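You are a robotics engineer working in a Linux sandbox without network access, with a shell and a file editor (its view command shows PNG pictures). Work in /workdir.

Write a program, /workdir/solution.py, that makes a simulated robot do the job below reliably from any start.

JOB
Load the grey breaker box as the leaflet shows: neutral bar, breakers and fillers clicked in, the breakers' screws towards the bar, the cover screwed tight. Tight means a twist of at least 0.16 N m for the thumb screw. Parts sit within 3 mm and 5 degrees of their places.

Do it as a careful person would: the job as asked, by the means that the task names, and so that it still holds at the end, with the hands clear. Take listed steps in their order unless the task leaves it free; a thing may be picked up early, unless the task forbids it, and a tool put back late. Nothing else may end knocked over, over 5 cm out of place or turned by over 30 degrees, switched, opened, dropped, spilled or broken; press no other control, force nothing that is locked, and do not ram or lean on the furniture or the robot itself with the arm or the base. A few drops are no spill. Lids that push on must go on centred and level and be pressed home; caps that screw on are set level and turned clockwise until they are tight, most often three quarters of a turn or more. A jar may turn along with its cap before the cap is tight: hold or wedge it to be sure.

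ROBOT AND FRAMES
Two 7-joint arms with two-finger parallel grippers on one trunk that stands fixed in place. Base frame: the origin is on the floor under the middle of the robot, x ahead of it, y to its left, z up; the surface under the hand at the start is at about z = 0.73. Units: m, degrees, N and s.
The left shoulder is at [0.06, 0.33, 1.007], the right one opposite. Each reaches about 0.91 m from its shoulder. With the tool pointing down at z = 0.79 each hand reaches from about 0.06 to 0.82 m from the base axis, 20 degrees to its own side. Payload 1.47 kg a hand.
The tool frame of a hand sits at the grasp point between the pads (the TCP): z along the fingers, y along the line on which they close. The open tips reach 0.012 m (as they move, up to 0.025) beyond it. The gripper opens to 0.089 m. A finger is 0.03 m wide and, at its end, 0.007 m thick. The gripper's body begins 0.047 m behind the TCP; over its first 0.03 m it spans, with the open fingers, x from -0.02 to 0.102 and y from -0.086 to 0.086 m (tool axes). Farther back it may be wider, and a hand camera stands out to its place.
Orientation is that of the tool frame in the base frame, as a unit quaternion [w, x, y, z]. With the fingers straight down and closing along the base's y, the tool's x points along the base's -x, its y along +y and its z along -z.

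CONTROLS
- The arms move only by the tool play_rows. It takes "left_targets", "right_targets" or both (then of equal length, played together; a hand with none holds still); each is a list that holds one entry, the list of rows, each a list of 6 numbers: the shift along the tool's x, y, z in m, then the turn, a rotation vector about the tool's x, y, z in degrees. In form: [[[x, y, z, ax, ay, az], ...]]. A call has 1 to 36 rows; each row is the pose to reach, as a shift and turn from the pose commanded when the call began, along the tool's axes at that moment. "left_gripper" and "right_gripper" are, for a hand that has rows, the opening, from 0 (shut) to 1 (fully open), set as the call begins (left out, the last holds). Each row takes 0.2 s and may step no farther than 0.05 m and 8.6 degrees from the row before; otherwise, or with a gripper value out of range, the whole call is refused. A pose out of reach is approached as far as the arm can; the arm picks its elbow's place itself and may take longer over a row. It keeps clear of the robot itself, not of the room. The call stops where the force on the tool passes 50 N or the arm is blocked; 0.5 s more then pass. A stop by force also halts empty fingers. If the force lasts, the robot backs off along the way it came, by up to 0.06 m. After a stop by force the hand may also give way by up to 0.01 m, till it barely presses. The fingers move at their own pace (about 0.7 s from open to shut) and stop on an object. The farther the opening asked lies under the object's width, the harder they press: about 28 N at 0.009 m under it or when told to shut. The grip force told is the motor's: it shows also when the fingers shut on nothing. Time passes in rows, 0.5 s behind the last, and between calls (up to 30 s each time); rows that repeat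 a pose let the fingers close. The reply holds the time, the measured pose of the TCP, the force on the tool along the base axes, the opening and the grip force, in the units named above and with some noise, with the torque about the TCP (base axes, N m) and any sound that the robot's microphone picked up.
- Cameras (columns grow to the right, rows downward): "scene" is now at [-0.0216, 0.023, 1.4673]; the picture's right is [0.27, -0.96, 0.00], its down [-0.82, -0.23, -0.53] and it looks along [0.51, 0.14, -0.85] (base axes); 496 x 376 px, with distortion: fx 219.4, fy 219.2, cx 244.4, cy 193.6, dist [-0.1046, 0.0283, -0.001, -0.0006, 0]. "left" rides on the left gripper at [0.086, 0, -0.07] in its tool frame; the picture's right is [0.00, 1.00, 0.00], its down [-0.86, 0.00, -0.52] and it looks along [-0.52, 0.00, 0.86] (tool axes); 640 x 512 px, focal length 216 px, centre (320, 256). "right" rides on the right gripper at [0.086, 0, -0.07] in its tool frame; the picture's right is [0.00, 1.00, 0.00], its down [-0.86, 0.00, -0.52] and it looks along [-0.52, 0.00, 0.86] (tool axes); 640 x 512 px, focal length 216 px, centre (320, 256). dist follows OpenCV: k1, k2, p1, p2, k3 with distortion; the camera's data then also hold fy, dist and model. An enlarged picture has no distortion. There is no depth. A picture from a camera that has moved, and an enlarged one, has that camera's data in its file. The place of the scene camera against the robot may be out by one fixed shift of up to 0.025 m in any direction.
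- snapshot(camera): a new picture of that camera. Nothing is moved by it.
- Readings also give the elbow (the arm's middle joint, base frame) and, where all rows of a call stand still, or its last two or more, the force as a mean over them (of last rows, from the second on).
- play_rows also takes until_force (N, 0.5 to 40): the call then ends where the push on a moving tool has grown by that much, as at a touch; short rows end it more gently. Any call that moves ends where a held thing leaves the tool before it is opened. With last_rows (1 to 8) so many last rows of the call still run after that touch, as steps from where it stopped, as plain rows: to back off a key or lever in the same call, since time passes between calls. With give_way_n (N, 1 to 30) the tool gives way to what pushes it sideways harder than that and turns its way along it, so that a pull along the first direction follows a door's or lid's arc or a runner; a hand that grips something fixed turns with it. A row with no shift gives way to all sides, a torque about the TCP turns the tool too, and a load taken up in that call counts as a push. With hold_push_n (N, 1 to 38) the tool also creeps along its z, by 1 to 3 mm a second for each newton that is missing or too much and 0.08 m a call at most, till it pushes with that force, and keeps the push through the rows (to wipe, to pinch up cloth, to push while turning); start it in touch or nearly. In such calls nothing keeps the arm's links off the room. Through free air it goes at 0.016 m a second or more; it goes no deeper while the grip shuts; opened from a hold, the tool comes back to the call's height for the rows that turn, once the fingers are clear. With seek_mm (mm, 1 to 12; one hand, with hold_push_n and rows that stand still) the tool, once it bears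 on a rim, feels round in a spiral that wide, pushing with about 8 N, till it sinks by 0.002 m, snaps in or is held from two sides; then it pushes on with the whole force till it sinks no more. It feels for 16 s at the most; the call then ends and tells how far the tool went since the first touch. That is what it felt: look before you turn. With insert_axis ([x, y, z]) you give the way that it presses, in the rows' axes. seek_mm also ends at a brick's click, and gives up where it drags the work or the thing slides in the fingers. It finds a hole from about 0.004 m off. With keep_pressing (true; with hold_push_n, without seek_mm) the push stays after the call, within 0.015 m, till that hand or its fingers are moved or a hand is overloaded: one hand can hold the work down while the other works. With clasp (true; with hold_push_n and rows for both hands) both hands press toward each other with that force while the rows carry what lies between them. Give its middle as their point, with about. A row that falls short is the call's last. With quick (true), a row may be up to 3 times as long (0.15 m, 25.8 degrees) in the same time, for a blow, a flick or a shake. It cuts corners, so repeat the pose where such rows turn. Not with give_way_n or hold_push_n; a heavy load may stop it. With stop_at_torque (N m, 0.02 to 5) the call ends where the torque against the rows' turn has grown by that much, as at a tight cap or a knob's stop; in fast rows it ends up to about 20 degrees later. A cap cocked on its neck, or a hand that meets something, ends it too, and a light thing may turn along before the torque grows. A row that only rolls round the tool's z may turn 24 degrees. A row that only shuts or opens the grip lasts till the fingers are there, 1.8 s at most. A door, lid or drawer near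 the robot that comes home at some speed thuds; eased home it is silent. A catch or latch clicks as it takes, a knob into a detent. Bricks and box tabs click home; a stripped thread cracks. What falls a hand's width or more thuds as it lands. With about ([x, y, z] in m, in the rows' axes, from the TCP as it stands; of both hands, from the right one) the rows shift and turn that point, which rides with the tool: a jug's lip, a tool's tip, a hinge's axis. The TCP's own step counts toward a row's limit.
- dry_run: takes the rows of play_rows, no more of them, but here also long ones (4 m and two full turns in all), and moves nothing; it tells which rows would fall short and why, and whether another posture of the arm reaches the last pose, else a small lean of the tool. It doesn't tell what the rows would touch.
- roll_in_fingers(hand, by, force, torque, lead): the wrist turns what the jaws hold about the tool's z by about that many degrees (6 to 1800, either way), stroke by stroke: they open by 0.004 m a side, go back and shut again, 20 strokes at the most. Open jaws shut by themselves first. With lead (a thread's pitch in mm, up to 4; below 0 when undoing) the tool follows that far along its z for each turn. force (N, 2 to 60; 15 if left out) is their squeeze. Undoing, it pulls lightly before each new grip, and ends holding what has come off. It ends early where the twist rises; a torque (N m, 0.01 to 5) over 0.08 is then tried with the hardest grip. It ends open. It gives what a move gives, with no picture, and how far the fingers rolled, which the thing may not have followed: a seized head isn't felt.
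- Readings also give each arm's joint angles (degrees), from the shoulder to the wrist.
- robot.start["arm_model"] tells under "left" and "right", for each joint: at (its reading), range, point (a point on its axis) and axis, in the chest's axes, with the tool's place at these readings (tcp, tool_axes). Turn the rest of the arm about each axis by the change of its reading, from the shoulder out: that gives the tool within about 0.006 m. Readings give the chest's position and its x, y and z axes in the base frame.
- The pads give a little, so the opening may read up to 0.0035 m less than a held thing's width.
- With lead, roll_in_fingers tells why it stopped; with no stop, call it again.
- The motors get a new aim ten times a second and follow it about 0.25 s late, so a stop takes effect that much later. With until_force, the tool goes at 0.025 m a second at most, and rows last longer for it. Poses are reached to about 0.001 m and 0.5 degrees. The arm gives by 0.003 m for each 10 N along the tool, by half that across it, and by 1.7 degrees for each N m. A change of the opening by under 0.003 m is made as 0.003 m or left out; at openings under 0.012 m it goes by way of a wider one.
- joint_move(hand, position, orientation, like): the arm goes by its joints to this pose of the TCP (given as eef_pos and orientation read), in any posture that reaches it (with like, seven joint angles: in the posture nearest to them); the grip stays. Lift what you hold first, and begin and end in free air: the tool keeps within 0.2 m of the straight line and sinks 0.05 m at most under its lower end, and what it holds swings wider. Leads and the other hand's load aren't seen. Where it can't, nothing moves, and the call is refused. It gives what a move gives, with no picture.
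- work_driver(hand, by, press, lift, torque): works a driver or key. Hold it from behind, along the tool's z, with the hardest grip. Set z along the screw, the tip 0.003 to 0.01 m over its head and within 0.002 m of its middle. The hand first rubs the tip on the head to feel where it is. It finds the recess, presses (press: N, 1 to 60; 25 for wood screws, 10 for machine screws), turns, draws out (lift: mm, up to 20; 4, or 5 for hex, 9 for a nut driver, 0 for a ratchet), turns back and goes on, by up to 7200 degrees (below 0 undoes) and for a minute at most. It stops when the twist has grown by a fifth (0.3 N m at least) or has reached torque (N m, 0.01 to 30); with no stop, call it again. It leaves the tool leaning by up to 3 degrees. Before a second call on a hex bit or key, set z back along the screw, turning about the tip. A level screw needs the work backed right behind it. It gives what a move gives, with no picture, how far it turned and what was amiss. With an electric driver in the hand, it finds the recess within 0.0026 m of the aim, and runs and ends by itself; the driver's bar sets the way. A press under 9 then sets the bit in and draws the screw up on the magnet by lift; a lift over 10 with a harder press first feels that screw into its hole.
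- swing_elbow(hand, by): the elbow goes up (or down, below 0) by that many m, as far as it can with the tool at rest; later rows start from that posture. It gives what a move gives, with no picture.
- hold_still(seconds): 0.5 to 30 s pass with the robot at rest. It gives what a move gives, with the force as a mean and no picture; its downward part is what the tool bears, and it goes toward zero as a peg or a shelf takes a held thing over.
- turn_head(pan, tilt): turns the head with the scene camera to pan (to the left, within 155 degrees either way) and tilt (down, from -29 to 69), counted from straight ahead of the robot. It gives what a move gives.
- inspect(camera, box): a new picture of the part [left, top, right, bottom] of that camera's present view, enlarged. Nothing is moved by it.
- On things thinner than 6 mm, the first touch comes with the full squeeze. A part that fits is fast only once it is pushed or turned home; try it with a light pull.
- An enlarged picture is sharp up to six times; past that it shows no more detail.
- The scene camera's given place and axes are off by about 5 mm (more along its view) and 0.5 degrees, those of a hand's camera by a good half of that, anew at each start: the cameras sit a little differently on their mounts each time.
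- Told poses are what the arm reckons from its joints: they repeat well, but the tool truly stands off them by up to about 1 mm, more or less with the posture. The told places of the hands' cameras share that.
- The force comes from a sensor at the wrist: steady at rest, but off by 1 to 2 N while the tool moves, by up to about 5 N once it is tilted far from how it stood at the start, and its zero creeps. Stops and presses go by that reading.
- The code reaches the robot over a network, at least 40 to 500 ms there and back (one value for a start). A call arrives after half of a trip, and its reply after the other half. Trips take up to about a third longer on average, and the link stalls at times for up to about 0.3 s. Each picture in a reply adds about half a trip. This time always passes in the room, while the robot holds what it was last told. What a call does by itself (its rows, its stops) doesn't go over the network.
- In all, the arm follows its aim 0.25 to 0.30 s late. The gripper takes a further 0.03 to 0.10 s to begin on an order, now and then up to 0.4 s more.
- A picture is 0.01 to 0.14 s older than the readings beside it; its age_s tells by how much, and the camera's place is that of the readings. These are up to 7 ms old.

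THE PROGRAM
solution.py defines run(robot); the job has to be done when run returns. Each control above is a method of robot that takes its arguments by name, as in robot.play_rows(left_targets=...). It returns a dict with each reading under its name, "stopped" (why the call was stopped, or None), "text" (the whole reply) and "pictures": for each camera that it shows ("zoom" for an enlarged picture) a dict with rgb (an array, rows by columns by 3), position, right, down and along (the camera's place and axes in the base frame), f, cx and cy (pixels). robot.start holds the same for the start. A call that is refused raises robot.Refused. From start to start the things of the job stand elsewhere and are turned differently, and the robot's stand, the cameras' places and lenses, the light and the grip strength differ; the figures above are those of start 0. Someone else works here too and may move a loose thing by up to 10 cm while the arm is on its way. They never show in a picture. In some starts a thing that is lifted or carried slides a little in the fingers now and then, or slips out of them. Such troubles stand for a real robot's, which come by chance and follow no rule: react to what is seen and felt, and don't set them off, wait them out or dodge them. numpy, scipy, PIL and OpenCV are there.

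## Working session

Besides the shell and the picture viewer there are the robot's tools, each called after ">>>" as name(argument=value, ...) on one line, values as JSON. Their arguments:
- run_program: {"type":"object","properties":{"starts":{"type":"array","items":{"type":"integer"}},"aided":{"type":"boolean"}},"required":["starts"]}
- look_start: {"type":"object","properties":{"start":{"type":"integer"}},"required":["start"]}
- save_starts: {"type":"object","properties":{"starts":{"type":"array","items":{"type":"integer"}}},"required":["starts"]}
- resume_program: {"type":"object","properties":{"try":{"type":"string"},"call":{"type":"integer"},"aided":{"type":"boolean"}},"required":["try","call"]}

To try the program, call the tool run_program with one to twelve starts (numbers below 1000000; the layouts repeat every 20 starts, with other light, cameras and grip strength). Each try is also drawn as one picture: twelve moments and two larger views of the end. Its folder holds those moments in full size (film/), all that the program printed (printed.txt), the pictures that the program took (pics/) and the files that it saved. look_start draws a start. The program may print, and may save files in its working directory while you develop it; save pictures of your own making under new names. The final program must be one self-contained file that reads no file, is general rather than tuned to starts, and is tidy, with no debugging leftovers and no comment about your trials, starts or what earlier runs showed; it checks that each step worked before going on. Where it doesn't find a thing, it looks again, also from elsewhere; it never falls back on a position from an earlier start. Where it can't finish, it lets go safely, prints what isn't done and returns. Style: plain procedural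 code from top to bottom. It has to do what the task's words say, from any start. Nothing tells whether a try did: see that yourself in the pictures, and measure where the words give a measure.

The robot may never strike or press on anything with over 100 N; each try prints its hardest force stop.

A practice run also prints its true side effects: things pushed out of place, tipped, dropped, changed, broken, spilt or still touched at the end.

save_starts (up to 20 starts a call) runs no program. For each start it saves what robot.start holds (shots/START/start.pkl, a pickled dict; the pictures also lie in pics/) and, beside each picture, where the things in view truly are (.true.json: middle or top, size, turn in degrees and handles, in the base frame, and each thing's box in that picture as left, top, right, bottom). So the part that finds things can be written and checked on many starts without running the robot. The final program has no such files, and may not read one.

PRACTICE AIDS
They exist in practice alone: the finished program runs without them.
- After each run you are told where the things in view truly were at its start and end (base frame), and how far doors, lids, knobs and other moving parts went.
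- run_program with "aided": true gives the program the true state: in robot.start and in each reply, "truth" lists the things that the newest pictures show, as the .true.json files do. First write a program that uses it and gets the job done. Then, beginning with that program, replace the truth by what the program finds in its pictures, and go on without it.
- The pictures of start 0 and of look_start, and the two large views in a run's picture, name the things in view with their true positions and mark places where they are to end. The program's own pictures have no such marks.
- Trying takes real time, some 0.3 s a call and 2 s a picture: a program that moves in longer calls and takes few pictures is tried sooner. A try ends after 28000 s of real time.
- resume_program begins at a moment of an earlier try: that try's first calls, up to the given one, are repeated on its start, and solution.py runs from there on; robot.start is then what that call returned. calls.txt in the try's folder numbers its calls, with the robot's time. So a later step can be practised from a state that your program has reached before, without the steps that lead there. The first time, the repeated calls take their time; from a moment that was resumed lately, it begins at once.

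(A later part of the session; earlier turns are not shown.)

```bash
cd /workdir && cat src/g_finding.py src/h_world.py
```

```text
# ---------------------------------------------------------------- finding the things

def sampled(view, image, points):
    """The image's values where a grid of points shows in the view, and whether it shows there."""
    spots, depth = pixels(view, points)
    values = cv2.remap(image, np.clip(spots, -9, 9999).astype(np.float32), None, cv2.INTER_LINEAR)
    return values, in_picture(view, spots, depth, 1)


def backdrop(view, scene):
    """For each pixel the index of the known thing that it shows (the hands come last) and its colour."""
    rows, columns = view["rgb"].shape[:2]
    grid = np.stack(np.meshgrid(np.arange(1.5, columns, 4), np.arange(1.5, rows, 4)), -1)
    rays = np.dstack([(grid - view["centre"]) / view["f"], np.ones(grid.shape[:2])]).reshape(-1, 3)
    things, _, colours, _ = first_hits(scene + view["hands"], view["camera"][:3, 3],
                                       unit(rays) @ view["camera"][:3, :3].T)
    return [np.kron(found.reshape(grid.shape[:2]), np.ones((4, 4), int)) for found in (things, colours)]


def grown(mask, size):
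    return cv2.dilate(mask.astype(np.uint8), np.ones((size, size), np.uint8)) > 0


def find_large(kind, views, fittings=()):
    """Looks over the whole table for the housing, with its fittings, or the cover. Gives the pose and its match."""
    form, cell = SHAPES[kind], 0.004
    foot, level, half = {"housing": (BOARD_Z, 0.012, (0.140, 0.050)),
                         "cover": (BOARD_Z + 0.014, COVER_TOP * MM, (0.160, 0.085))}[kind]
    corner = np.array([0.0, -0.6])
    xs, ys = np.meshgrid(*(low + np.arange(0, 1.3, cell) for low in corner))
    points = np.dstack([xs, ys, np.full(xs.shape, foot + level)])
    total, weight = np.zeros(points.shape), np.full(xs.shape, 1e-9)
    for view in views:
        clear = ~grown(backdrop(view, [])[0] >= 0, 9)
        features = colour_features(cv2.blur(view["rgb"], (3, 3)).astype(np.float32))
        values, shows = sampled(view, np.dstack([features - np.median(features[clear], 0), clear]), points)
        sight = view["camera"][:3, 3] - points
        share = shows * (values[..., 3] > 0.99) * unit(sight)[..., 2] ** 14
        total += values[..., :3] * share[..., None]
        weight += share
    plan = (total / weight[..., None] * CHROMA_WEIGHT).astype(np.float32)
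    counts = np.round(np.divide(half, cell)).astype(int)
    xs, ys = np.meshgrid(*(np.arange(-count, count + 1) * cell for count in counts))
    rays = unit(np.c_[xs.ravel(), ys.ravel(), np.full(xs.size, level - 5.0)])
    colours = first_hits([(form, np.eye(4)), *fittings], np.array([0.0, 0.0, 5.0]), rays)[2]
    pattern = COLOUR_TABLE[colours] * CHROMA_WEIGHT
    pattern = cv2.blur(pattern.reshape(*xs.shape, 3).astype(np.float32), (2, 2))
    guesses = []
    for yaw in range(0, 360, 3):
        warp = cv2.getRotationMatrix2D((len(plan) / 2, len(plan) / 2), yaw, 1.0)
        scores = cv2.matchTemplate(cv2.warpAffine(plan, warp, plan.shape[:2]), pattern, cv2.TM_CCOEFF_NORMED)
        _, score, _, spot = cv2.minMaxLoc(np.where(np.abs(scores) < 0.999, scores, 0))
        place = corner + cell * (cv2.invertAffineTransform(warp) @ np.r_[spot + counts, 1.0])
        guesses.append((score, shift(*place, foot) @ turn("z", yaw)))
    best = max(guesses, key=lambda guess: guess[0])[1]
    flipped = best @ shift(y=2 * SLOT_Y * MM) @ turn("z", 180)
    pose, match = max((fit(form, pose, views, [], ABOUT_RESTING, (14, 9, 6, 4), fittings)
                       for pose in (best, flipped)), key=lambda found: found[1])
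    return shift(*pose[:2, 3], foot) @ turn("z", heading(pose)), match


CLASSES = ("black", "white", "red", "blue", "green", "any")
MAIN_CLASS = {"green": "green", "red": "red", "blue": "blue", "bar": "white", "screw": "black", "filler": "black"}
VOXEL = 0.004
VOXEL_CORNER = np.array([-0.30, -0.32, -0.010])
VOXEL_COUNTS = (276, 116, 26)
RACK_TIP = 0.007
RESTING_TURNS = {"breaker": [("x", 0), ("y", 90), ("y", -90), ("x", 90), ("x", -90), ("x", 130), ("x", -130)],
                 "bar": [("x", 0), ("x", 90), ("x", 180)], "screw": [("x", 180), ("x", 90)],
                 "filler": [("x", 0), ("x", 180), ("x", 131), ("y", 108)]}


def ramp(values, low, high):
    return np.clip((values - low) / (high - low), 0, 1)


def likeness(view, scene):
    """How much each pixel looks like each class, and (last) whether it is clear of known things.

    The scene begins with the board, whose colour is the measure for the others.
    """
    things, colours = backdrop(view, scene)
    features = colour_features(cv2.blur(view["rgb"], (2, 2)).astype(np.float32))
    bare = colours == COLOUR_INDEX["board"]
    if bare.mean() < 0.03:
        return np.zeros((*bare.shape, 7), np.float32)
    light, red, blue = np.moveaxis(features + COLOURS["board"] - np.median(features[bare], 0), 2, 0)
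    vivid = [ramp(red + blue, 0.2, 0.45) * ramp(red, 0.3, 0.5), ramp(blue - red, 0.2, 0.5) * ramp(blue, 0.05, 0.25),
             ramp(-red - blue, 0.3, 0.55) * ramp(-red, 0.05, 0.2)]
    plain = (1 - np.max(vivid, 0)) * np.maximum(ramp(red - blue, 0.42, 0.28), ramp(light, 3.9, 3.6))
    maps = [plain * ramp(light, 5.1, 4.9), plain * ramp(light, 5.3, 5.6), *vivid]
    maps += [np.minimum(sum(maps), 1), np.ones(light.shape)]
    return (np.dstack(maps) * ~grown(things > 0, 5)[..., None]).astype(np.float32)


def voxel_points(indices):
    return VOXEL_CORNER + VOXEL * np.asarray(indices)


def vote(views, scene):
    """For each voxel over the board, the share of the views in which it looks like each class."""
    points = carry(scene[0][1], voxel_points(np.moveaxis(np.indices(VOXEL_COUNTS), 0, -1)))
    points = points.reshape(VOXEL_COUNTS[0], -1, 3).astype(np.float32)
    total = np.zeros((*points.shape[:2], 7), np.float32)
    for view in views:
        values, shows = sampled(view, likeness(view, scene), points)
        nearness = 0.06 / (((points - view["camera"][:3, 3].astype(np.float32)) ** 2).sum(2) + 0.02)
        total += values * (shows * nearness)[..., None]
    return np.moveaxis(total[..., :6] / (total[..., 6:] + 0.15), 2, 0).reshape(6, *VOXEL_COUNTS).copy()


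def depth_in(form, points):
    """How far the points lie outside each of the shape's solids (below 0: inside)."""
    return (np.tensordot(points, form["planes"][..., :3], (1, 2)) + form["planes"][..., 3]).max(2)


@functools.cache
def resting_poses(kind):
    """The ways in which the thing can rest on the plane z = 0, with its middle over the origin."""
    form, poses = SHAPES[kind], []
    for axis, degrees in RESTING_TURNS.get(kind, RESTING_TURNS["breaker"]):
        pose = turn(axis, degrees) @ shift(*-form["middle"])
        poses.append(shift(z=-carry(pose, form["corners"])[:, 2].min()) @ pose)
    return [shift(z=RACK_TIP)] + poses if kind == "screw" else poses


@functools.cache
def stencil(kind):
    """Points in and round the thing, the class to read at each and its weight in the score."""
    form = SHAPES[kind]
    points = form["middle"] + np.random.default_rng(0).uniform(-1.2, 1.2, (60000, 3)) * form["radius"]
    depths = depth_in(form, points)
    colours, depths = form["colours"][depths.argmin(1)], depths.min(1)
    groups = [(points[(depths < -MM) & (colours == COLOUR_INDEX[name])][:70], CLASSES.index(name), 0.5)
              for name in {MAIN_CLASS[kind], "white" if kind == "bar" else "black"}]
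    groups += [(points[depths < -MM][:100], 5, 1.5 - 0.5 * len(groups)),
               (points[(depths > 3 * MM) & (depths < 8 * MM)][:160], 5, -1.0)]
    return (np.vstack([spots for spots, _, _ in groups]),
            np.concatenate([np.full(len(spots), index) for spots, index, _ in groups]),
            np.concatenate([np.full(len(spots), weight / len(spots)) for spots, _, weight in groups]))


def best_lies(kind, votes, voxel):
    """The scores and poses (board frame) of the best lie near a voxel, for each way of resting."""
    points, classes, weights = stencil(kind)
    reach = int(SHAPES[kind]["radius"] / VOXEL * 0.7) + 2
    offsets = np.array([(x, y, 0) for x in range(-reach, reach + 1) for y in range(-reach, reach + 1)])
    strides = np.array(votes.strides) // votes.itemsize
    lies = []
    for resting in resting_poses(kind):
        poses = [shift(*voxel_points(voxel)[:2]) @ turn("z", yaw) @ resting for yaw in range(0, 360, 10)]
        cells = np.round((np.array([carry(pose, points) for pose in poses]) - VOXEL_CORNER) / VOXEL).astype(int)
        above = cells[0, :, 2] >= 3
        balanced = np.where(weights < 0, weights * above / above[weights < 0].mean(), weights)
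        flat = cells @ strides[1:] + classes * strides[0]
        scores = votes.take(flat[:, None] + (offsets @ strides[1:])[:, None], mode="clip") @ balanced
        yaw, offset = np.unravel_index(scores.argmax(), scores.shape)
        lies.append((scores.max(), shift(*VOXEL * offsets[offset]) @ poses[yaw]))
    return sorted(lies, key=lambda lie: -lie[0])


def peaks(heat, count):
    found = []
    for _ in range(count):
        found.append(np.unravel_index(heat.argmax(), heat.shape))
        x, y, _ = found[-1]
        heat[max(x - 8, 0):x + 9, max(y - 8, 0):y + 9] = 0
    return found


def fit_resting(form, poses, views, scene):
    """The best fit from these resting poses; a leaning one where that is clearly better."""
    pose, match = max((fit(form, pose, views, scene, RESTING) for pose in poses), key=lambda found: found[1])
    if match > 0.8 or match < 0.15 or form is SHAPES["bar"] and match > 0.6:
        return pose, match
    leant, better = fit(form, pose, views, scene, LOOSE, (9, 7, 5, 4, 3, 2, 1.5))
    return (leant, better) if better > match + 0.08 and apart(leant, pose)[1] > 3 else (pose, match)


def find_loose(wanted, views, scene):
    """Looks for things of the wanted kinds beside those of the scene. Gives (kind, pose) for each one found."""
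    votes, board = vote(views, scene), scene[0][1]
    wanted, scene, found = list(wanted), list(scene), []
    for least in (0.6, 0.4):
        for kind in (kind for kind in MAIN_CLASS if kind in wanted):
            form = SHAPES[kind]
            heat = votes[CLASSES.index(MAIN_CLASS[kind])] * votes[5] ** 3
            heat = gaussian_filter(heat, 1.2) - gaussian_filter(heat, (6, 6, 1.2))
            guesses = [best_lies(kind, votes, voxel) for voxel in peaks(heat, wanted.count(kind) + 5)]
            for lies in sorted(guesses, key=lambda lies: -lies[0][0]):
                poses = [board @ pose for score, pose in lies[:3] if score > max(lies[0][0] - 0.12, 0.3)]
                if kind not in wanted or not poses or clearance(form, poses[0], scene[1:])[0] < -0.008:
                    continue
                if kind == "bar":
                    poses = [pose @ shift(x=along) for pose in poses for along in (-0.01, 0.0, 0.01)]
                near = [view for view in views if in_picture(view, *pixels(view, carry(poses[0], form["middle"])))]
                pose, match = fit_resting(form, poses, near, scene)
                if match > (least if MAIN_CLASS[kind] == "black" else 0.4):
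                    wanted.remove(kind)
                    found.append((kind, pose))
                    scene.append((form, pose))
                    erase(votes, form, inverse(board) @ pose)
    return found


def erase(votes, form, pose):
    """Takes the votes out that a thing found explains."""
    low = np.round((carry(pose, form["middle"]) - VOXEL_CORNER) / VOXEL).astype(int) - 17
    cells = np.clip(np.indices((35, 35, 35)).reshape(3, -1).T + low, 0, np.array(VOXEL_COUNTS) - 1)
    inside = depth_in(form, carry(inverse(pose), voxel_points(cells))).min(1) < 4 * MM
    votes[(slice(None), *cells[inside].T)] = 0


def brightness(kind, pose, points, view, scene):
    """The log brightness at points (mm) of a thing; nan where something other than its small features hides them."""
    points, origin = carry(pose, np.multiply(points, MM)), view["camera"][:3, 3]
    colours, shows = sampled(view, view["rgb"], points)
    sight = (points - origin).reshape(-1, 3)
    things, solids, _, distance = first_hits([(SHAPES[kind], pose)] + scene + view["hands"], origin, unit(sight))
    free = (distance > np.linalg.norm(sight, axis=1)) | ((things == 0) & (solids >= (1 if kind == "bar" else 2)))
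    return np.where(shows & free.reshape(shows.shape), np.log(colours.max(2) + 6.0), np.nan)


def telltale(kind, pose, view, scene):
    """How much the view speaks for the thing being this way round, by its screws and its toggle."""
    if kind == "bar":
        along = np.arange(-46.4, 46.3, 0.725)
        light = brightness(kind, pose, [[(x, y, 17.3) for x in along] for y in (-2, 0, 2)], view, scene)
        light = light[np.isfinite(light).mean(1) > 0.6]
        if not len(light):
            return 0.0
        wave = np.nan_to_num(light - np.nanmean(light, 1, keepdims=True)) * np.exp(2j * np.pi * along / 11.6)
        return 10 * abs(wave.mean()) - 0.2
    poles = (-PITCH / 2, PITCH / 2) if kind == "green" else (0.0,)
    pairs = [((x + aside, -30, 47), (x + aside, 30, 47)) for x in poles for aside in (-2, 2)]
    pairs += [((x + aside, -7.5, 69), (x + aside, 7.5, 69)) for x in poles for aside in (-5, 5)]
    light = brightness(kind, pose, pairs, view, scene)
    return np.nan_to_num(np.clip(light[:, 0] - light[:, 1], -0.7, 0.7)).mean()


def right_way_round(kind, pose, views, scene, margin):
    """The pose, or its look-alike half a turn on where the views speak for that by more than margin."""
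    if kind == "bar":
        other = pose @ shift(z=0.016) @ turn("x", 180)
    elif kind in BREAKERS:
        other = pose @ turn("z", 180)
    else:
        return pose
    gain = sum(telltale(kind, other, view, scene) - telltale(kind, pose, view, scene) for view in views)
    return other if gain > margin else pose


# ---------------------------------------------------------------- what is known about the things

def new_thing(kind, pose=None):
    """state is "loose", "lost", "seated" (in or on the housing) or the hand that holds it."""
    return {"kind": kind, "pose": pose, "state": "lost" if pose is None else "loose"}


def pose_of(world, thing):
    if thing["state"] in HANDS:
        return tool(world, thing["state"]) @ inverse(thing["grip"])
    return world["housing"]["pose"] @ thing["seat"] if thing["state"] == "seated" else thing["pose"]


def middle_of(world, thing):
    return carry(pose_of(world, thing), SHAPES[thing["kind"]]["middle"])


def in_state(world, *states):
    return [thing for thing in world["things"] if thing["state"] in states]


def shapes_of(world, things, *without):
    return [(SHAPES[thing["kind"]], pose_of(world, thing)) for thing in things
            if thing["state"] != "lost" and not any(thing is other for other in without)]


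def scene_of(world, *without):
    """The board and all things whose place is known, as (shape, pose) pairs."""
    return [(SHAPES["board"], world["board"])] + shapes_of(world, world["things"], *without)


def fittings_of(world, thing):
    return [(SHAPES[part["kind"]], part["seat"]) for part in in_state(world, "seated") if thing is world["housing"]]


def small_loose(world):
    return [thing for thing in in_state(world, "loose") if thing["kind"] in MAIN_CLASS]


def fixtures(world, *without):
    """What the hands must keep clear of, but for the small loose things."""
    large = [thing for thing in in_state(world, "loose") if thing["kind"] not in MAIN_CLASS]
    return ([(GROUND, world["board"]), (SHAPES["board"], world["board"]), (LEAFLET, world["leaflet"])]
            + shapes_of(world, large + in_state(world, "seated"), *without))
```

```bash
cd /workdir && cat src/i_grasps.py src/j_travel.py
```

```text
# ---------------------------------------------------------------- ways of holding the things

OPEN_BY = 0.012
AXES = {"x": np.array([1.0, 0, 0]), "y": np.array([0, 1.0, 0]), "z": np.array([0, 0, 1.0])}


def family(closing, between, approaches, depth, laterals, tilts, cost=0.0, seats=False):
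    """Grasps that close along an axis between two faces (mm), with the fingertips at depth along the approach.

    laterals are places along the third axis, tilts are turns about the closing axis.
    Those that are upright can seat the thing if seats is set.
    """
    found = []
    for name in approaches.split():
        approach = AXES[name[1]] * (1 if name[0] == "+" else -1)
        across = np.abs(np.cross(approach, AXES[closing]))
        width = (between[1] - between[0]) * MM
        for lateral, tilt, side in itertools.product(laterals, np.radians(tilts), (1, -1)):
            tip = AXES[closing] * np.mean(between) + across * lateral + approach * (depth - 15 * abs(np.sin(tilt)))
            y, z = side * AXES[closing], approach * np.cos(tilt) + across * np.sin(tilt)
            found.append((frame(np.c_[np.cross(y, z), y, z], tip * MM - z * tip_depth(width)), width,
                          cost + abs(tilt), seats and tilt == 0))
    return found


def breaker_grasps(half):
    depth = half - 3 if half < 20 else 6
    return (family("y", span(22), "-z", -48.5, (-6, 6), (-20, 0, 20), seats=True)
            + family("y", span(37.5), "+x -x", depth, (15, 24), (-30, -15, 0, 15, 30))
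            + family("y", span(22), "+x -x", depth, (63,), (0, -20), 1.5)
            + family("z", (0, 63.2), "+x -x", depth, (-17,), (0, 20), 1.0)
            + family("z", (0, 45), "+x -x", depth, (40,), (0, -20), 2.0)
            + family("x", span(half), "-z", -38, (-10, 10), (-20, 0, 20), 0.5)
            + family("x", span(half), "+y -y", -15, (16, 28), (0, 25), 0.5))


@functools.cache
def grasps(name):
    """The tool's poses in the thing's frame, the widths, the costs and which of them can seat it."""
    if name in BREAKERS:
        found = breaker_grasps(25.1 if name == "green" else 12.4)
    elif name == "bar":
        found = (family("y", span(5), "-z", -5, (-12, 0, 12), (0,), seats=True)
                 + family("z", (0, 17), "+y -y", 3.5, (-36, -20, 20, 36), (-30, -15, 0, 15, 30))
                 + family("y", span(5), "+z", 14, (-36, 36), (-30, 0, 30), 0.5)
                 + family("y", span(5), "-z", -4, (-36, 36), (-30, 0, 30), 0.5))
    elif name == "filler":
        found = (family("y", span(13.9), "-z", -19.5, (0,), (-25, 0, 25), seats=True)
                 + family("x", span(7), "-z", -13, (0,), (-25, 0, 25), 0.5)
                 + family("y", span(26.9), "+x -x", 7, (-1, 6), (-20, 0, 20), 1.0)
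                 + family("y", span(26.9), "+z", 12, (0,), (-30, 0, 30), 1.0)
                 + family("x", span(12.2), "+y -y", -10, (-1,), (0, 30), 1.0))
    elif name == "screw":
        found = (family("y", span(11.45), "-z", -14.5, (0,), (0,), seats=True)
                 + family("y", span(2.8), "+x", 6, (-5,), (0, 30), 1.0)
                 + family("y", span(2.8), "+z", 10, (0,), (-45, 0), 1.0))
        found = [(turn("z", yaw) @ pose, *rest) for pose, *rest in found for yaw in range(0, 180, 30)]
    elif name == "housing":
        found = [grasp for wall in ((-85, -81.5), (81.5, 85))
                 for grasp in family("y", wall, "-z", -44, (0,), (-20, 0, 20))]
    elif name == "cover":
        found = family("y", (SLOT_Y + 23, 89), "-z", -1.2, (0,), (0,))
    else:
        found = family("y", span(25), "-z", -11, (-149, 149), range(-40, 41, 10))
    return tuple(np.array(column) for column in zip(*found))


def opened(width):
    return min(width + OPEN_BY, FULL_WIDTH)


def gripper_gaps(poses, widths, scene, limit=0.012):
    """The clearance of the gripper at each pose, at the opening given for it."""
    sizes, gaps = np.round(np.asarray(widths) / MM).astype(int), np.zeros(len(poses))
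    for size in np.unique(sizes):
        gaps[sizes == size] = clearance(gripper_shape(int(size)), poses[sizes == size], scene, limit)
    return gaps


def crowding(gaps, least, ample=0.010):
    return np.where(gaps < least, np.inf, 3 * np.clip((ample - gaps) / (ample - least), 0, 1) ** 2)


def strain(world, hand, poses):
    """What it costs to have the tool at these poses; infinite where it cannot go."""
    stretch, roll = wrist_state(hand, poses)
    cost = 15 * np.maximum(stretch - 0.56, 0) + np.maximum(np.abs(roll) - 100, 0) / 35
    for barred in world["barred"][hand]:
        near = np.linalg.norm(poses[..., :3, 3] - barred[:3, 3], axis=-1) < 0.04
        alike = (poses[..., :3, :3] * barred[:3, :3]).sum((-1, -2)) > 2.93
        cost = np.where(near & alike, np.inf, cost)
    return np.where((stretch > 0.645) | (np.abs(roll) > 168), np.inf, cost)


def backed_off(poses):
    """Where the tool waits and looks before it goes in for a grasp."""
    return poses @ shift(z=-0.105)


def working_costs(world, hand, poses, widths, fixed, loose, extra=()):
    """The costs of closing or opening the fingers at these poses, with the ways in and out."""
    cost = np.where(poses[:, 2, 2] > -0.72, np.inf, 2 * (1 + poses[:, 2, 2]))
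    cost += np.max([strain(world, hand, place) for place in (poses, backed_off(poses), shift(z=0.085) @ poses,
                                                             *(poses @ step for step in extra))], 0)
    wide = np.minimum(widths + OPEN_BY, FULL_WIDTH)
    checks = [(poses, widths), (poses, wide), *((poses @ step, wide) for step in extra)]
    checks += [(poses @ shift(z=-back), wide) for back in (0.02, 0.05)]
    checks += [(shift(z=up) @ poses, wide) for up in (0.02, 0.05)]
    gaps = np.full(len(poses), 0.012)
    for places, openings in checks:
        live = np.isfinite(cost) & (gaps >= 0.003)
        gaps[live] = np.min([gaps[live], gripper_gaps(places[live], openings[live], fixed) + 0.0022,
                             gripper_gaps(places[live], openings[live], loose)], 0)
    return cost + crowding(gaps, 0.003)


def meeting_poses(world, hand, own, others):
    """Poses of a thing in the air at which both hands lean in alike, one with its own grasp, one with the others."""
    middle, between = unit(own[:3, 2] + others[:, :3, 2]), unit(own[:3, 2] - others[:, :3, 2])
    wanted = np.c_[(0.0, 0.0, -1.0), (0.0, -SIDE[hand], 0.0), (-SIDE[hand], 0.0, 0.0)]
    axes = wanted @ np.stack([middle, between, np.cross(middle, between)], 1)
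    poses = np.tile(np.eye(4), (len(others), 1, 1))
    poses[:, :3, :3] = axes
    poses[:, :3, 3] = world["meeting"] - np.einsum("nij,nj->ni", axes, (own[:3, 3] + others[:, :3, 3]) / 2)
    return poses


def meeting_costs(world, hand, own, width, table):
    """The costs of a handover between a hand with its own grasp and the other hand with each grasp."""
    others, widths, costs, _ = table
    cosines = others[:, :3, 2] @ own[:3, 2]
    poses = meeting_poses(world, hand, own, others)
    cost = np.where(np.abs(cosines) > 0.72, np.inf, 2.0 + costs + np.abs(cosines))
    cost += strain(world, hand, poses @ own) + strain(world, OTHER[hand], poses @ others)
    live = np.isfinite(cost)
    gaps = gripper_gaps(others[live], np.minimum(widths[live] + OPEN_BY, FULL_WIDTH),
                        [(gripper_shape(round(opened(width) / MM)), own)], 0.016)
    cost[live] += crowding(gaps, 0.005, 0.016)
    return cost


def table_for(thing):
    """The thing's grasps; if it is held, the grip as it is comes last."""
    table = grasps(thing["kind"])
    if thing["state"] not in HANDS:
        return table
    last = thing["grip"], thing["width"], 0.0, thing["seats"]
    return tuple(np.concatenate([column, [entry]]) for column, entry in zip(table, last))


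def cheapest(costs, count):
    return [index for index in np.argsort(costs)[:count] if np.isfinite(costs[index])]


def plan(world, thing, goals, seating, ignored=()):
    """The cheapest way to bring a thing to one of the goals, by up to two handovers.

    Gives the cost, the (hand, grasp) pairs in their order and the goal.
    """
    table = poses, widths, costs, seats = table_for(thing)
    fixed, loose = fixtures(world, thing), shapes_of(world, small_loose(world), thing, *ignored)
    strokes = [turn("z", -50), turn("z", 50)] if thing["kind"] == "screw" and seating else []
    usable = np.flatnonzero(seats | (not seating))
    begin, end, chosen = {}, {}, {}
    for hand in HANDS:
        begin[hand], end[hand] = np.full((2, len(poses)), np.inf)
        if thing["state"] == hand:
            begin[hand][-1] = 0.0
        elif thing["state"] == "loose":
            begin[hand] = costs + working_costs(world, hand, thing["pose"] @ poses, widths, fixed, loose)
        there = (np.array(goals)[:, None] @ poses[usable]).reshape(-1, 4, 4)
        each = working_costs(world, hand, there, np.tile(widths[usable], len(goals)), fixed, loose, strokes)
        each = each.reshape(len(goals), -1) + 0.02 * np.arange(len(goals))[:, None]
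        chosen[hand] = np.zeros(len(poses), int)
        end[hand][usable], chosen[hand][usable] = each.min(0), each.argmin(0)
    options = [(begin[hand][k] + end[hand][k], [(hand, k)]) for hand in HANDS
               for k in cheapest(begin[hand] + end[hand], 1)]
    for hand in HANDS if thing["kind"] in MAIN_CLASS and not (options and thing["state"] in HANDS) else ():
        firsts, lasts = cheapest(begin[hand], 16), cheapest(end[hand], 6)
        rows = {k: meeting_costs(world, hand, poses[k], widths[k], table) for k in firsts + lasts if firsts}
        for first in firsts:
            so_far = begin[hand][first] + rows[first]
            options += [((so_far + end[OTHER[hand]])[k], [(hand, first), (OTHER[hand], k)])
                        for k in cheapest(so_far + end[OTHER[hand]], 1)]
            options += [((so_far + rows[last])[k] + end[hand][last], [(hand, first), (OTHER[hand], k), (hand, last)])
                        for last in lasts for k in cheapest(so_far + rows[last], 1)]
    if not options:
        return np.inf, [], None
    cost, steps = min(options, key=lambda option: option[0])
    return cost, steps, goals[chosen[steps[-1][0]][steps[-1][1]]]


def free_places(world, thing, lies, reserved=(), count=5):
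    """Poses in which the thing can be set down, in one of the given lies; the handiest first."""
    form, board = SHAPES[thing["kind"]], world["board"]
    spots = [(x, y, 0.0) for x in np.arange(-0.12, 0.64, 0.015) for y in np.arange(-0.20, 0.05, 0.015)]
    if thing["kind"] in MAIN_CLASS:
        spots += [(x, y, -0.012) for x in (-0.26, 0.77) for y in np.arange(-0.19, 0.05, 0.03)]
    spots = carry(board, spots)
    poses = np.array([[shift(*spot) @ lie for lie in lies] for spot in spots])
    scene = fixtures(world, thing)[1:] + shapes_of(world, small_loose(world), thing) + list(reserved)
    gaps = clearance(form, poses, scene, 0.035).reshape(poses.shape[:2])
    hovers = np.array([shift(*spot) @ shift(z=0.06) @ DOWN for spot in spots])
    stretch = np.max([wrist_state(hand, hovers)[0] for hand in HANDS], 0)
    cost = 100 * (0.035 - gaps.mean(1)) + 12 * np.maximum(stretch - 0.5, 0)
    cost[gaps.max(1) < 0.010] = np.inf
    places = []
    for _ in range(count):
        for best in cheapest(cost, 1):
            places += list(poses[best][gaps[best] >= max(0.010, gaps[best].max() - 0.012)])
            cost[np.linalg.norm(spots - spots[best], axis=1) < 0.05] = np.inf
    return places


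# ---------------------------------------------------------------- getting about

PARKED_JOINTS = (-20, -31, -10, 140, -6, 71, -27)


def least_gaps(world, hand, poses):
    """The clearance of the hand and of what it holds at each pose."""
    poses, (own, other) = np.array(poses), hand_shapes(world)[::int(SIDE[hand])]
    scene = fixtures(world) + shapes_of(world, small_loose(world) + in_state(world, OTHER[hand])) + [other]
    riders = [(own[0], poses)] + [(SHAPES[thing["kind"]], poses @ inverse(thing["grip"]))
                                  for thing in in_state(world, hand)]
    return np.min([clearance(form, places, scene, 0.015) for form, places in riders], 0)


def within_reach(world, hand, poses):
    rows = rows_for(tool(world, hand), poses[::-(len(poses) // 30 + 1)][::-1])
    return "every row is in reach" in act(world, "dry_run", **{f"{hand}_targets": rows})["text"]


def check_hold(world, hand):
    for thing in in_state(world, hand):
        if reading(world, hand, "grip_width") < thing["width"] - 0.005:
            thing.update(pose=pose_of(world, thing), state="lost")
            raise Mishap(f"the {thing['kind']} has slipped out of the {hand} hand")


def go(world, hand, poses, **options):
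    """Follows the poses; being stopped on the way is a mishap."""
    reply = follow(world, {hand: poses}, rest=3, **options)
    check_hold(world, hand)
    if reply["stopped"]:
        raise Mishap(f"the {hand} hand was stopped: {reply['stopped']}")


def go_straight(world, hand, goal, **options):
    go(world, hand, way(tool(world, hand), goal), **options)


def find_way(world, hand, goal, onward=()):
    """Takes the hand to the goal, clear of all things, if it can go on to the onward poses from there."""
    start, roll = tool(world, hand), roll_to(world, hand, goal)
    least = min(0.012, least_gaps(world, hand, [start, goal]).min() - 0.002)
    for level in (0.0, 0.92, 0.96, 1.01):
        up, over = (shift(z=max(level - pose[2, 3], 0)) @ pose for pose in (start, goal))
        legs = [(start, up, 0.0), (up, over, roll), (over, goal, 0.0)]
        if least_gaps(world, hand, [pose for leg in legs for pose in way(*leg, 0.018)]).min() < least:
            continue
        poses = [pose for leg in legs if not np.array_equal(*leg[:2]) for pose in way(*leg)] or [goal]
        if within_reach(world, hand, poses + [pose for leg in zip([goal, *onward], onward) for pose in way(*leg)]):
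            go(world, hand, poses)
            distance, angle = apart(tool(world, hand), goal)
            return distance < 0.008 and angle < 3
    return False


def park(world, hand):
    """Takes the hand out of the way, and the arm to the posture with its elbow up."""
    goal = hovering(0.33, SIDE[hand] * 0.5, 1.0, 180)
    if apart(tool(world, hand), goal)[0] > 0.02 and not find_way(world, hand, goal):
        go_straight(world, hand, shift(z=max(0.99 - tool(world, hand)[2, 3], 0)) @ tool(world, hand))
    if np.abs(reading(world, hand, "joint angles") - PARKED_JOINTS).max() > 25:
        act(world, "joint_move", hand=hand, position=goal[:3, 3].tolist(), like=list(PARKED_JOINTS),
            orientation=Rotation.from_matrix(goal[:3, :3]).as_quat(scalar_first=True).tolist())
        check_hold(world, hand)


def travel(world, hand, goal, onward=()):
    """Takes the hand to the goal; by way of its parking place if the arm is twisted or finds no way."""
    if abs(reading(world, hand, "joint angles")[2]) < 70 and find_way(world, hand, goal, onward):
        return
    park(world, hand)
    if not find_way(world, hand, goal, onward):
        world["barred"][hand].append(goal)
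        raise Mishap(f"the {hand} hand finds no way to its goal")


def force_on(world, hand):
    return reading(world, hand, "contact_force")


def push_step(world, hand, idle, depth):
    """Lowers the tool's aim by depth, and gives way to the force from the side."""
    x, y, _ = 0.0003 * (force_on(world, hand) - idle)
    follow(world, {hand: [shift(*np.multiply((x, y, -depth), share)) @ tool(world, hand) for share in (0.5, 1)]}, 1)


def ease_off(world, hand, idle):
    """Raises the tool's aim until it bears no more than the idle force."""
    for _ in range(5):
        excess = (force_on(world, hand) - idle)[2]
        if excess < 2:
            break
        push_step(world, hand, idle, -0.00045 * excess)


def lower_to_touch(world, hand, goal):
    """Lowers the tool gently to a little under the goal. Gives how far above it the tool was stopped."""
    move(world, {hand: shift(z=-0.005) @ goal}, step=0.0015, until_force=4)
    check_hold(world, hand)
    return tool(world, hand)[2, 3] - goal[2, 3]


# ---------------------------------------------------------------- looking for the things

def sweep(world, stops):
    """Takes a picture with each empty hand at each stop, given as poses for the left hand and the right."""
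    hands, views = [hand for hand in HANDS if not in_state(world, hand)], []
    for poses in stops:
        move(world, {hand: poses[HANDS.index(hand)] for hand in hands}, rest=3)
        views += [look(world, hand) for hand in hands]
    return views


def levelled(pose, height):
    return shift(*pose[:2, 3], height) @ turn("z", heading(pose))


def locate_large(world, thing, views):
    pose, match = find_large(thing["kind"], views, fittings_of(world, thing))
    if match > 0.25:
        thing.update(pose=pose, state="loose")


def locate_small(world, views):
    lost = [thing for thing in in_state(world, "lost") if thing["kind"] in MAIN_CLASS]
    if lost:
        for kind, pose in find_loose([thing["kind"] for thing in lost], views, scene_of(world)):
            thing = next(thing for thing in in_state(world, "lost") if thing["kind"] == kind)
            thing.update(pose=right_way_round(kind, pose, views, scene_of(world), 0.0), state="loose", studied=False)


def calibrate(world, views):
    things = [thing for thing in in_state(world, "loose") if abs(thing["pose"][2, :3]).max() > 0.9999]
    scene = shapes_of(world, things) + scene_of(world, *things)
    world["mounts"], poses = fit_mounts(scene, len(things), views)
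    for thing, pose in zip(things, poses):
        thing["pose"] = pose


def survey(world):
    """Finds the housing, the cover and the board, how the cameras sit, and then the small things."""
    housing, cover, views = world["housing"], world["cover"], []
    for ahead in (0.0, 0.07, -0.08):
        views += sweep(world, [[shift(x=ahead) @ pose for pose in stop] for stop in first_stops()])
        for thing in (housing, cover):
            locate_large(world, thing, views)
        if housing["state"] == cover["state"] == "loose":
            break
    else:
        raise Mishap("the housing and the cover are not both to be seen")
    world["board"] = levelled(cover["pose"], BOARD_Z)
    views += sweep(world, board_stops(world["board"]))
    calibrate(world, views)
    world["board"] = board = levelled(cover["pose"], BOARD_Z)
    locate_small(world, views)
    calibrate(world, views)
    back = carry(inverse(board) @ housing["pose"], SHAPES["housing"]["corners"])[:, 1].max()
    world["leaflet"] = board @ shift(y=max(back, 0.12), z=-0.012) @ turn("x", -27)
    near = carry(board, (0.33, -0.14, 0.0))
    world["meeting"] = np.array([np.clip(near[0], 0.36, 0.48), 0.02, 0.93])


def note_missing(world, views, things):
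    """Marks those things as lost that the views do not show where they were. Tells whether there are any."""
    missing = [thing for thing in things
               if not seen_there(SHAPES[thing["kind"]], thing["pose"], views, scene_of(world, thing))]
    for thing in missing:
        thing["state"] = "lost"
    return bool(missing)


def search(world):
    """Looks over the board again, from more and more sides, until no thing is missing."""
    for hand in HANDS:
        park(world, hand)
    views = []
    for stops in (board_stops(world["board"]), first_stops()):
        views += sweep(world, stops)
        note_missing(world, views, in_state(world, "loose"))
        for thing in in_state(world, "lost"):
            if thing["kind"] not in MAIN_CLASS:
                locate_large(world, thing, views)
        locate_small(world, views)
        if not in_state(world, "lost"):
            break
    world["searched"] = True


def close_up(world, hand, thing, more=0.015):
    return look(world, hand, middle_of(world, thing), SHAPES[thing["kind"]]["radius"] + more)


def check_place(world, thing, views):
    """Brings the pose of a thing that lies loose up to date."""
    start, prior, fittings = thing["pose"], RESTING, fittings_of(world, thing)
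    scene = scene_of(world, thing, *(in_state(world, "seated") if fittings else ()))
    if thing["kind"] not in MAIN_CLASS:
        start, prior = levelled(start, BOARD_Z if thing is world["housing"] else start[2, 3]), ABOUT_RESTING
    pose, match = fit(SHAPES[thing["kind"]], start, views, scene, prior, fittings=fittings)
    if match < 0.4:
        thing["state"] = "lost"
        raise Mishap(f"the {thing['kind']} is not where it was")
    thing["pose"] = right_way_round(thing["kind"], pose, views, scene, 0.6)


def check_grip(world, thing, views):
    """Finds how a held thing sits in the fingers: it may have slid along the pads or turned between them."""
    form, scene, own = SHAPES[thing["kind"]], scene_of(world, thing), tool(world, thing["state"])
    firm = stiffness((1.5, 0.7, 0.6), (0.3, 0.5, 0.3), own[:3, :3])
    pose, match = fit(form, pose_of(world, thing), views, scene, firm, (3, 2, 1.5))
    if match < 0.7:
        sliding = stiffness((10, 1, 10), (0.5, 20, 0.5), own[:3, :3])
        starts = [own @ shift(x, 0, z) @ turn("y", angle) @ inverse(thing["grip"])
                  for x, z in ((0, 0), (0, 0.008), (0.008, 0), (-0.008, 0)) for angle in (-24, -12, 0, 12, 24)]
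        other, better = max((fit(form, start, views, scene, sliding) for start in starts), key=lambda found: found[1])
        if better > match + 0.15:
            pose, match = other, better
    if match > 0.35:
        if thing["kind"] in BREAKERS:
            pose = right_way_round(thing["kind"], pose, views, scene, 0.5)
        thing["grip"] = inverse(pose) @ own


def study_bar(world, bar):
    """Looks at the bar from both sides to tell on which of them its screws are."""
    middle, views = middle_of(world, bar), []
    hand = min(HANDS, key=lambda hand: np.linalg.norm(SHOULDERS[hand] - middle))
    park(world, OTHER[hand])
    set_fingers(world, {hand: FULL_WIDTH})
    for side in (90, -90):
        stops = np.array([hovering(*middle[:2], 0.88, heading(bar["pose"]) + side + aside) for aside in (0, -35, 35)])
        travel(world, hand, stops[np.argmin(strain(world, hand, stops))])
        views.append(close_up(world, hand, bar))
    check_place(world, bar, views)
    bar.update(pose=right_way_round("bar", bar["pose"], views, scene_of(world, bar), 0.0), studied=True)
```

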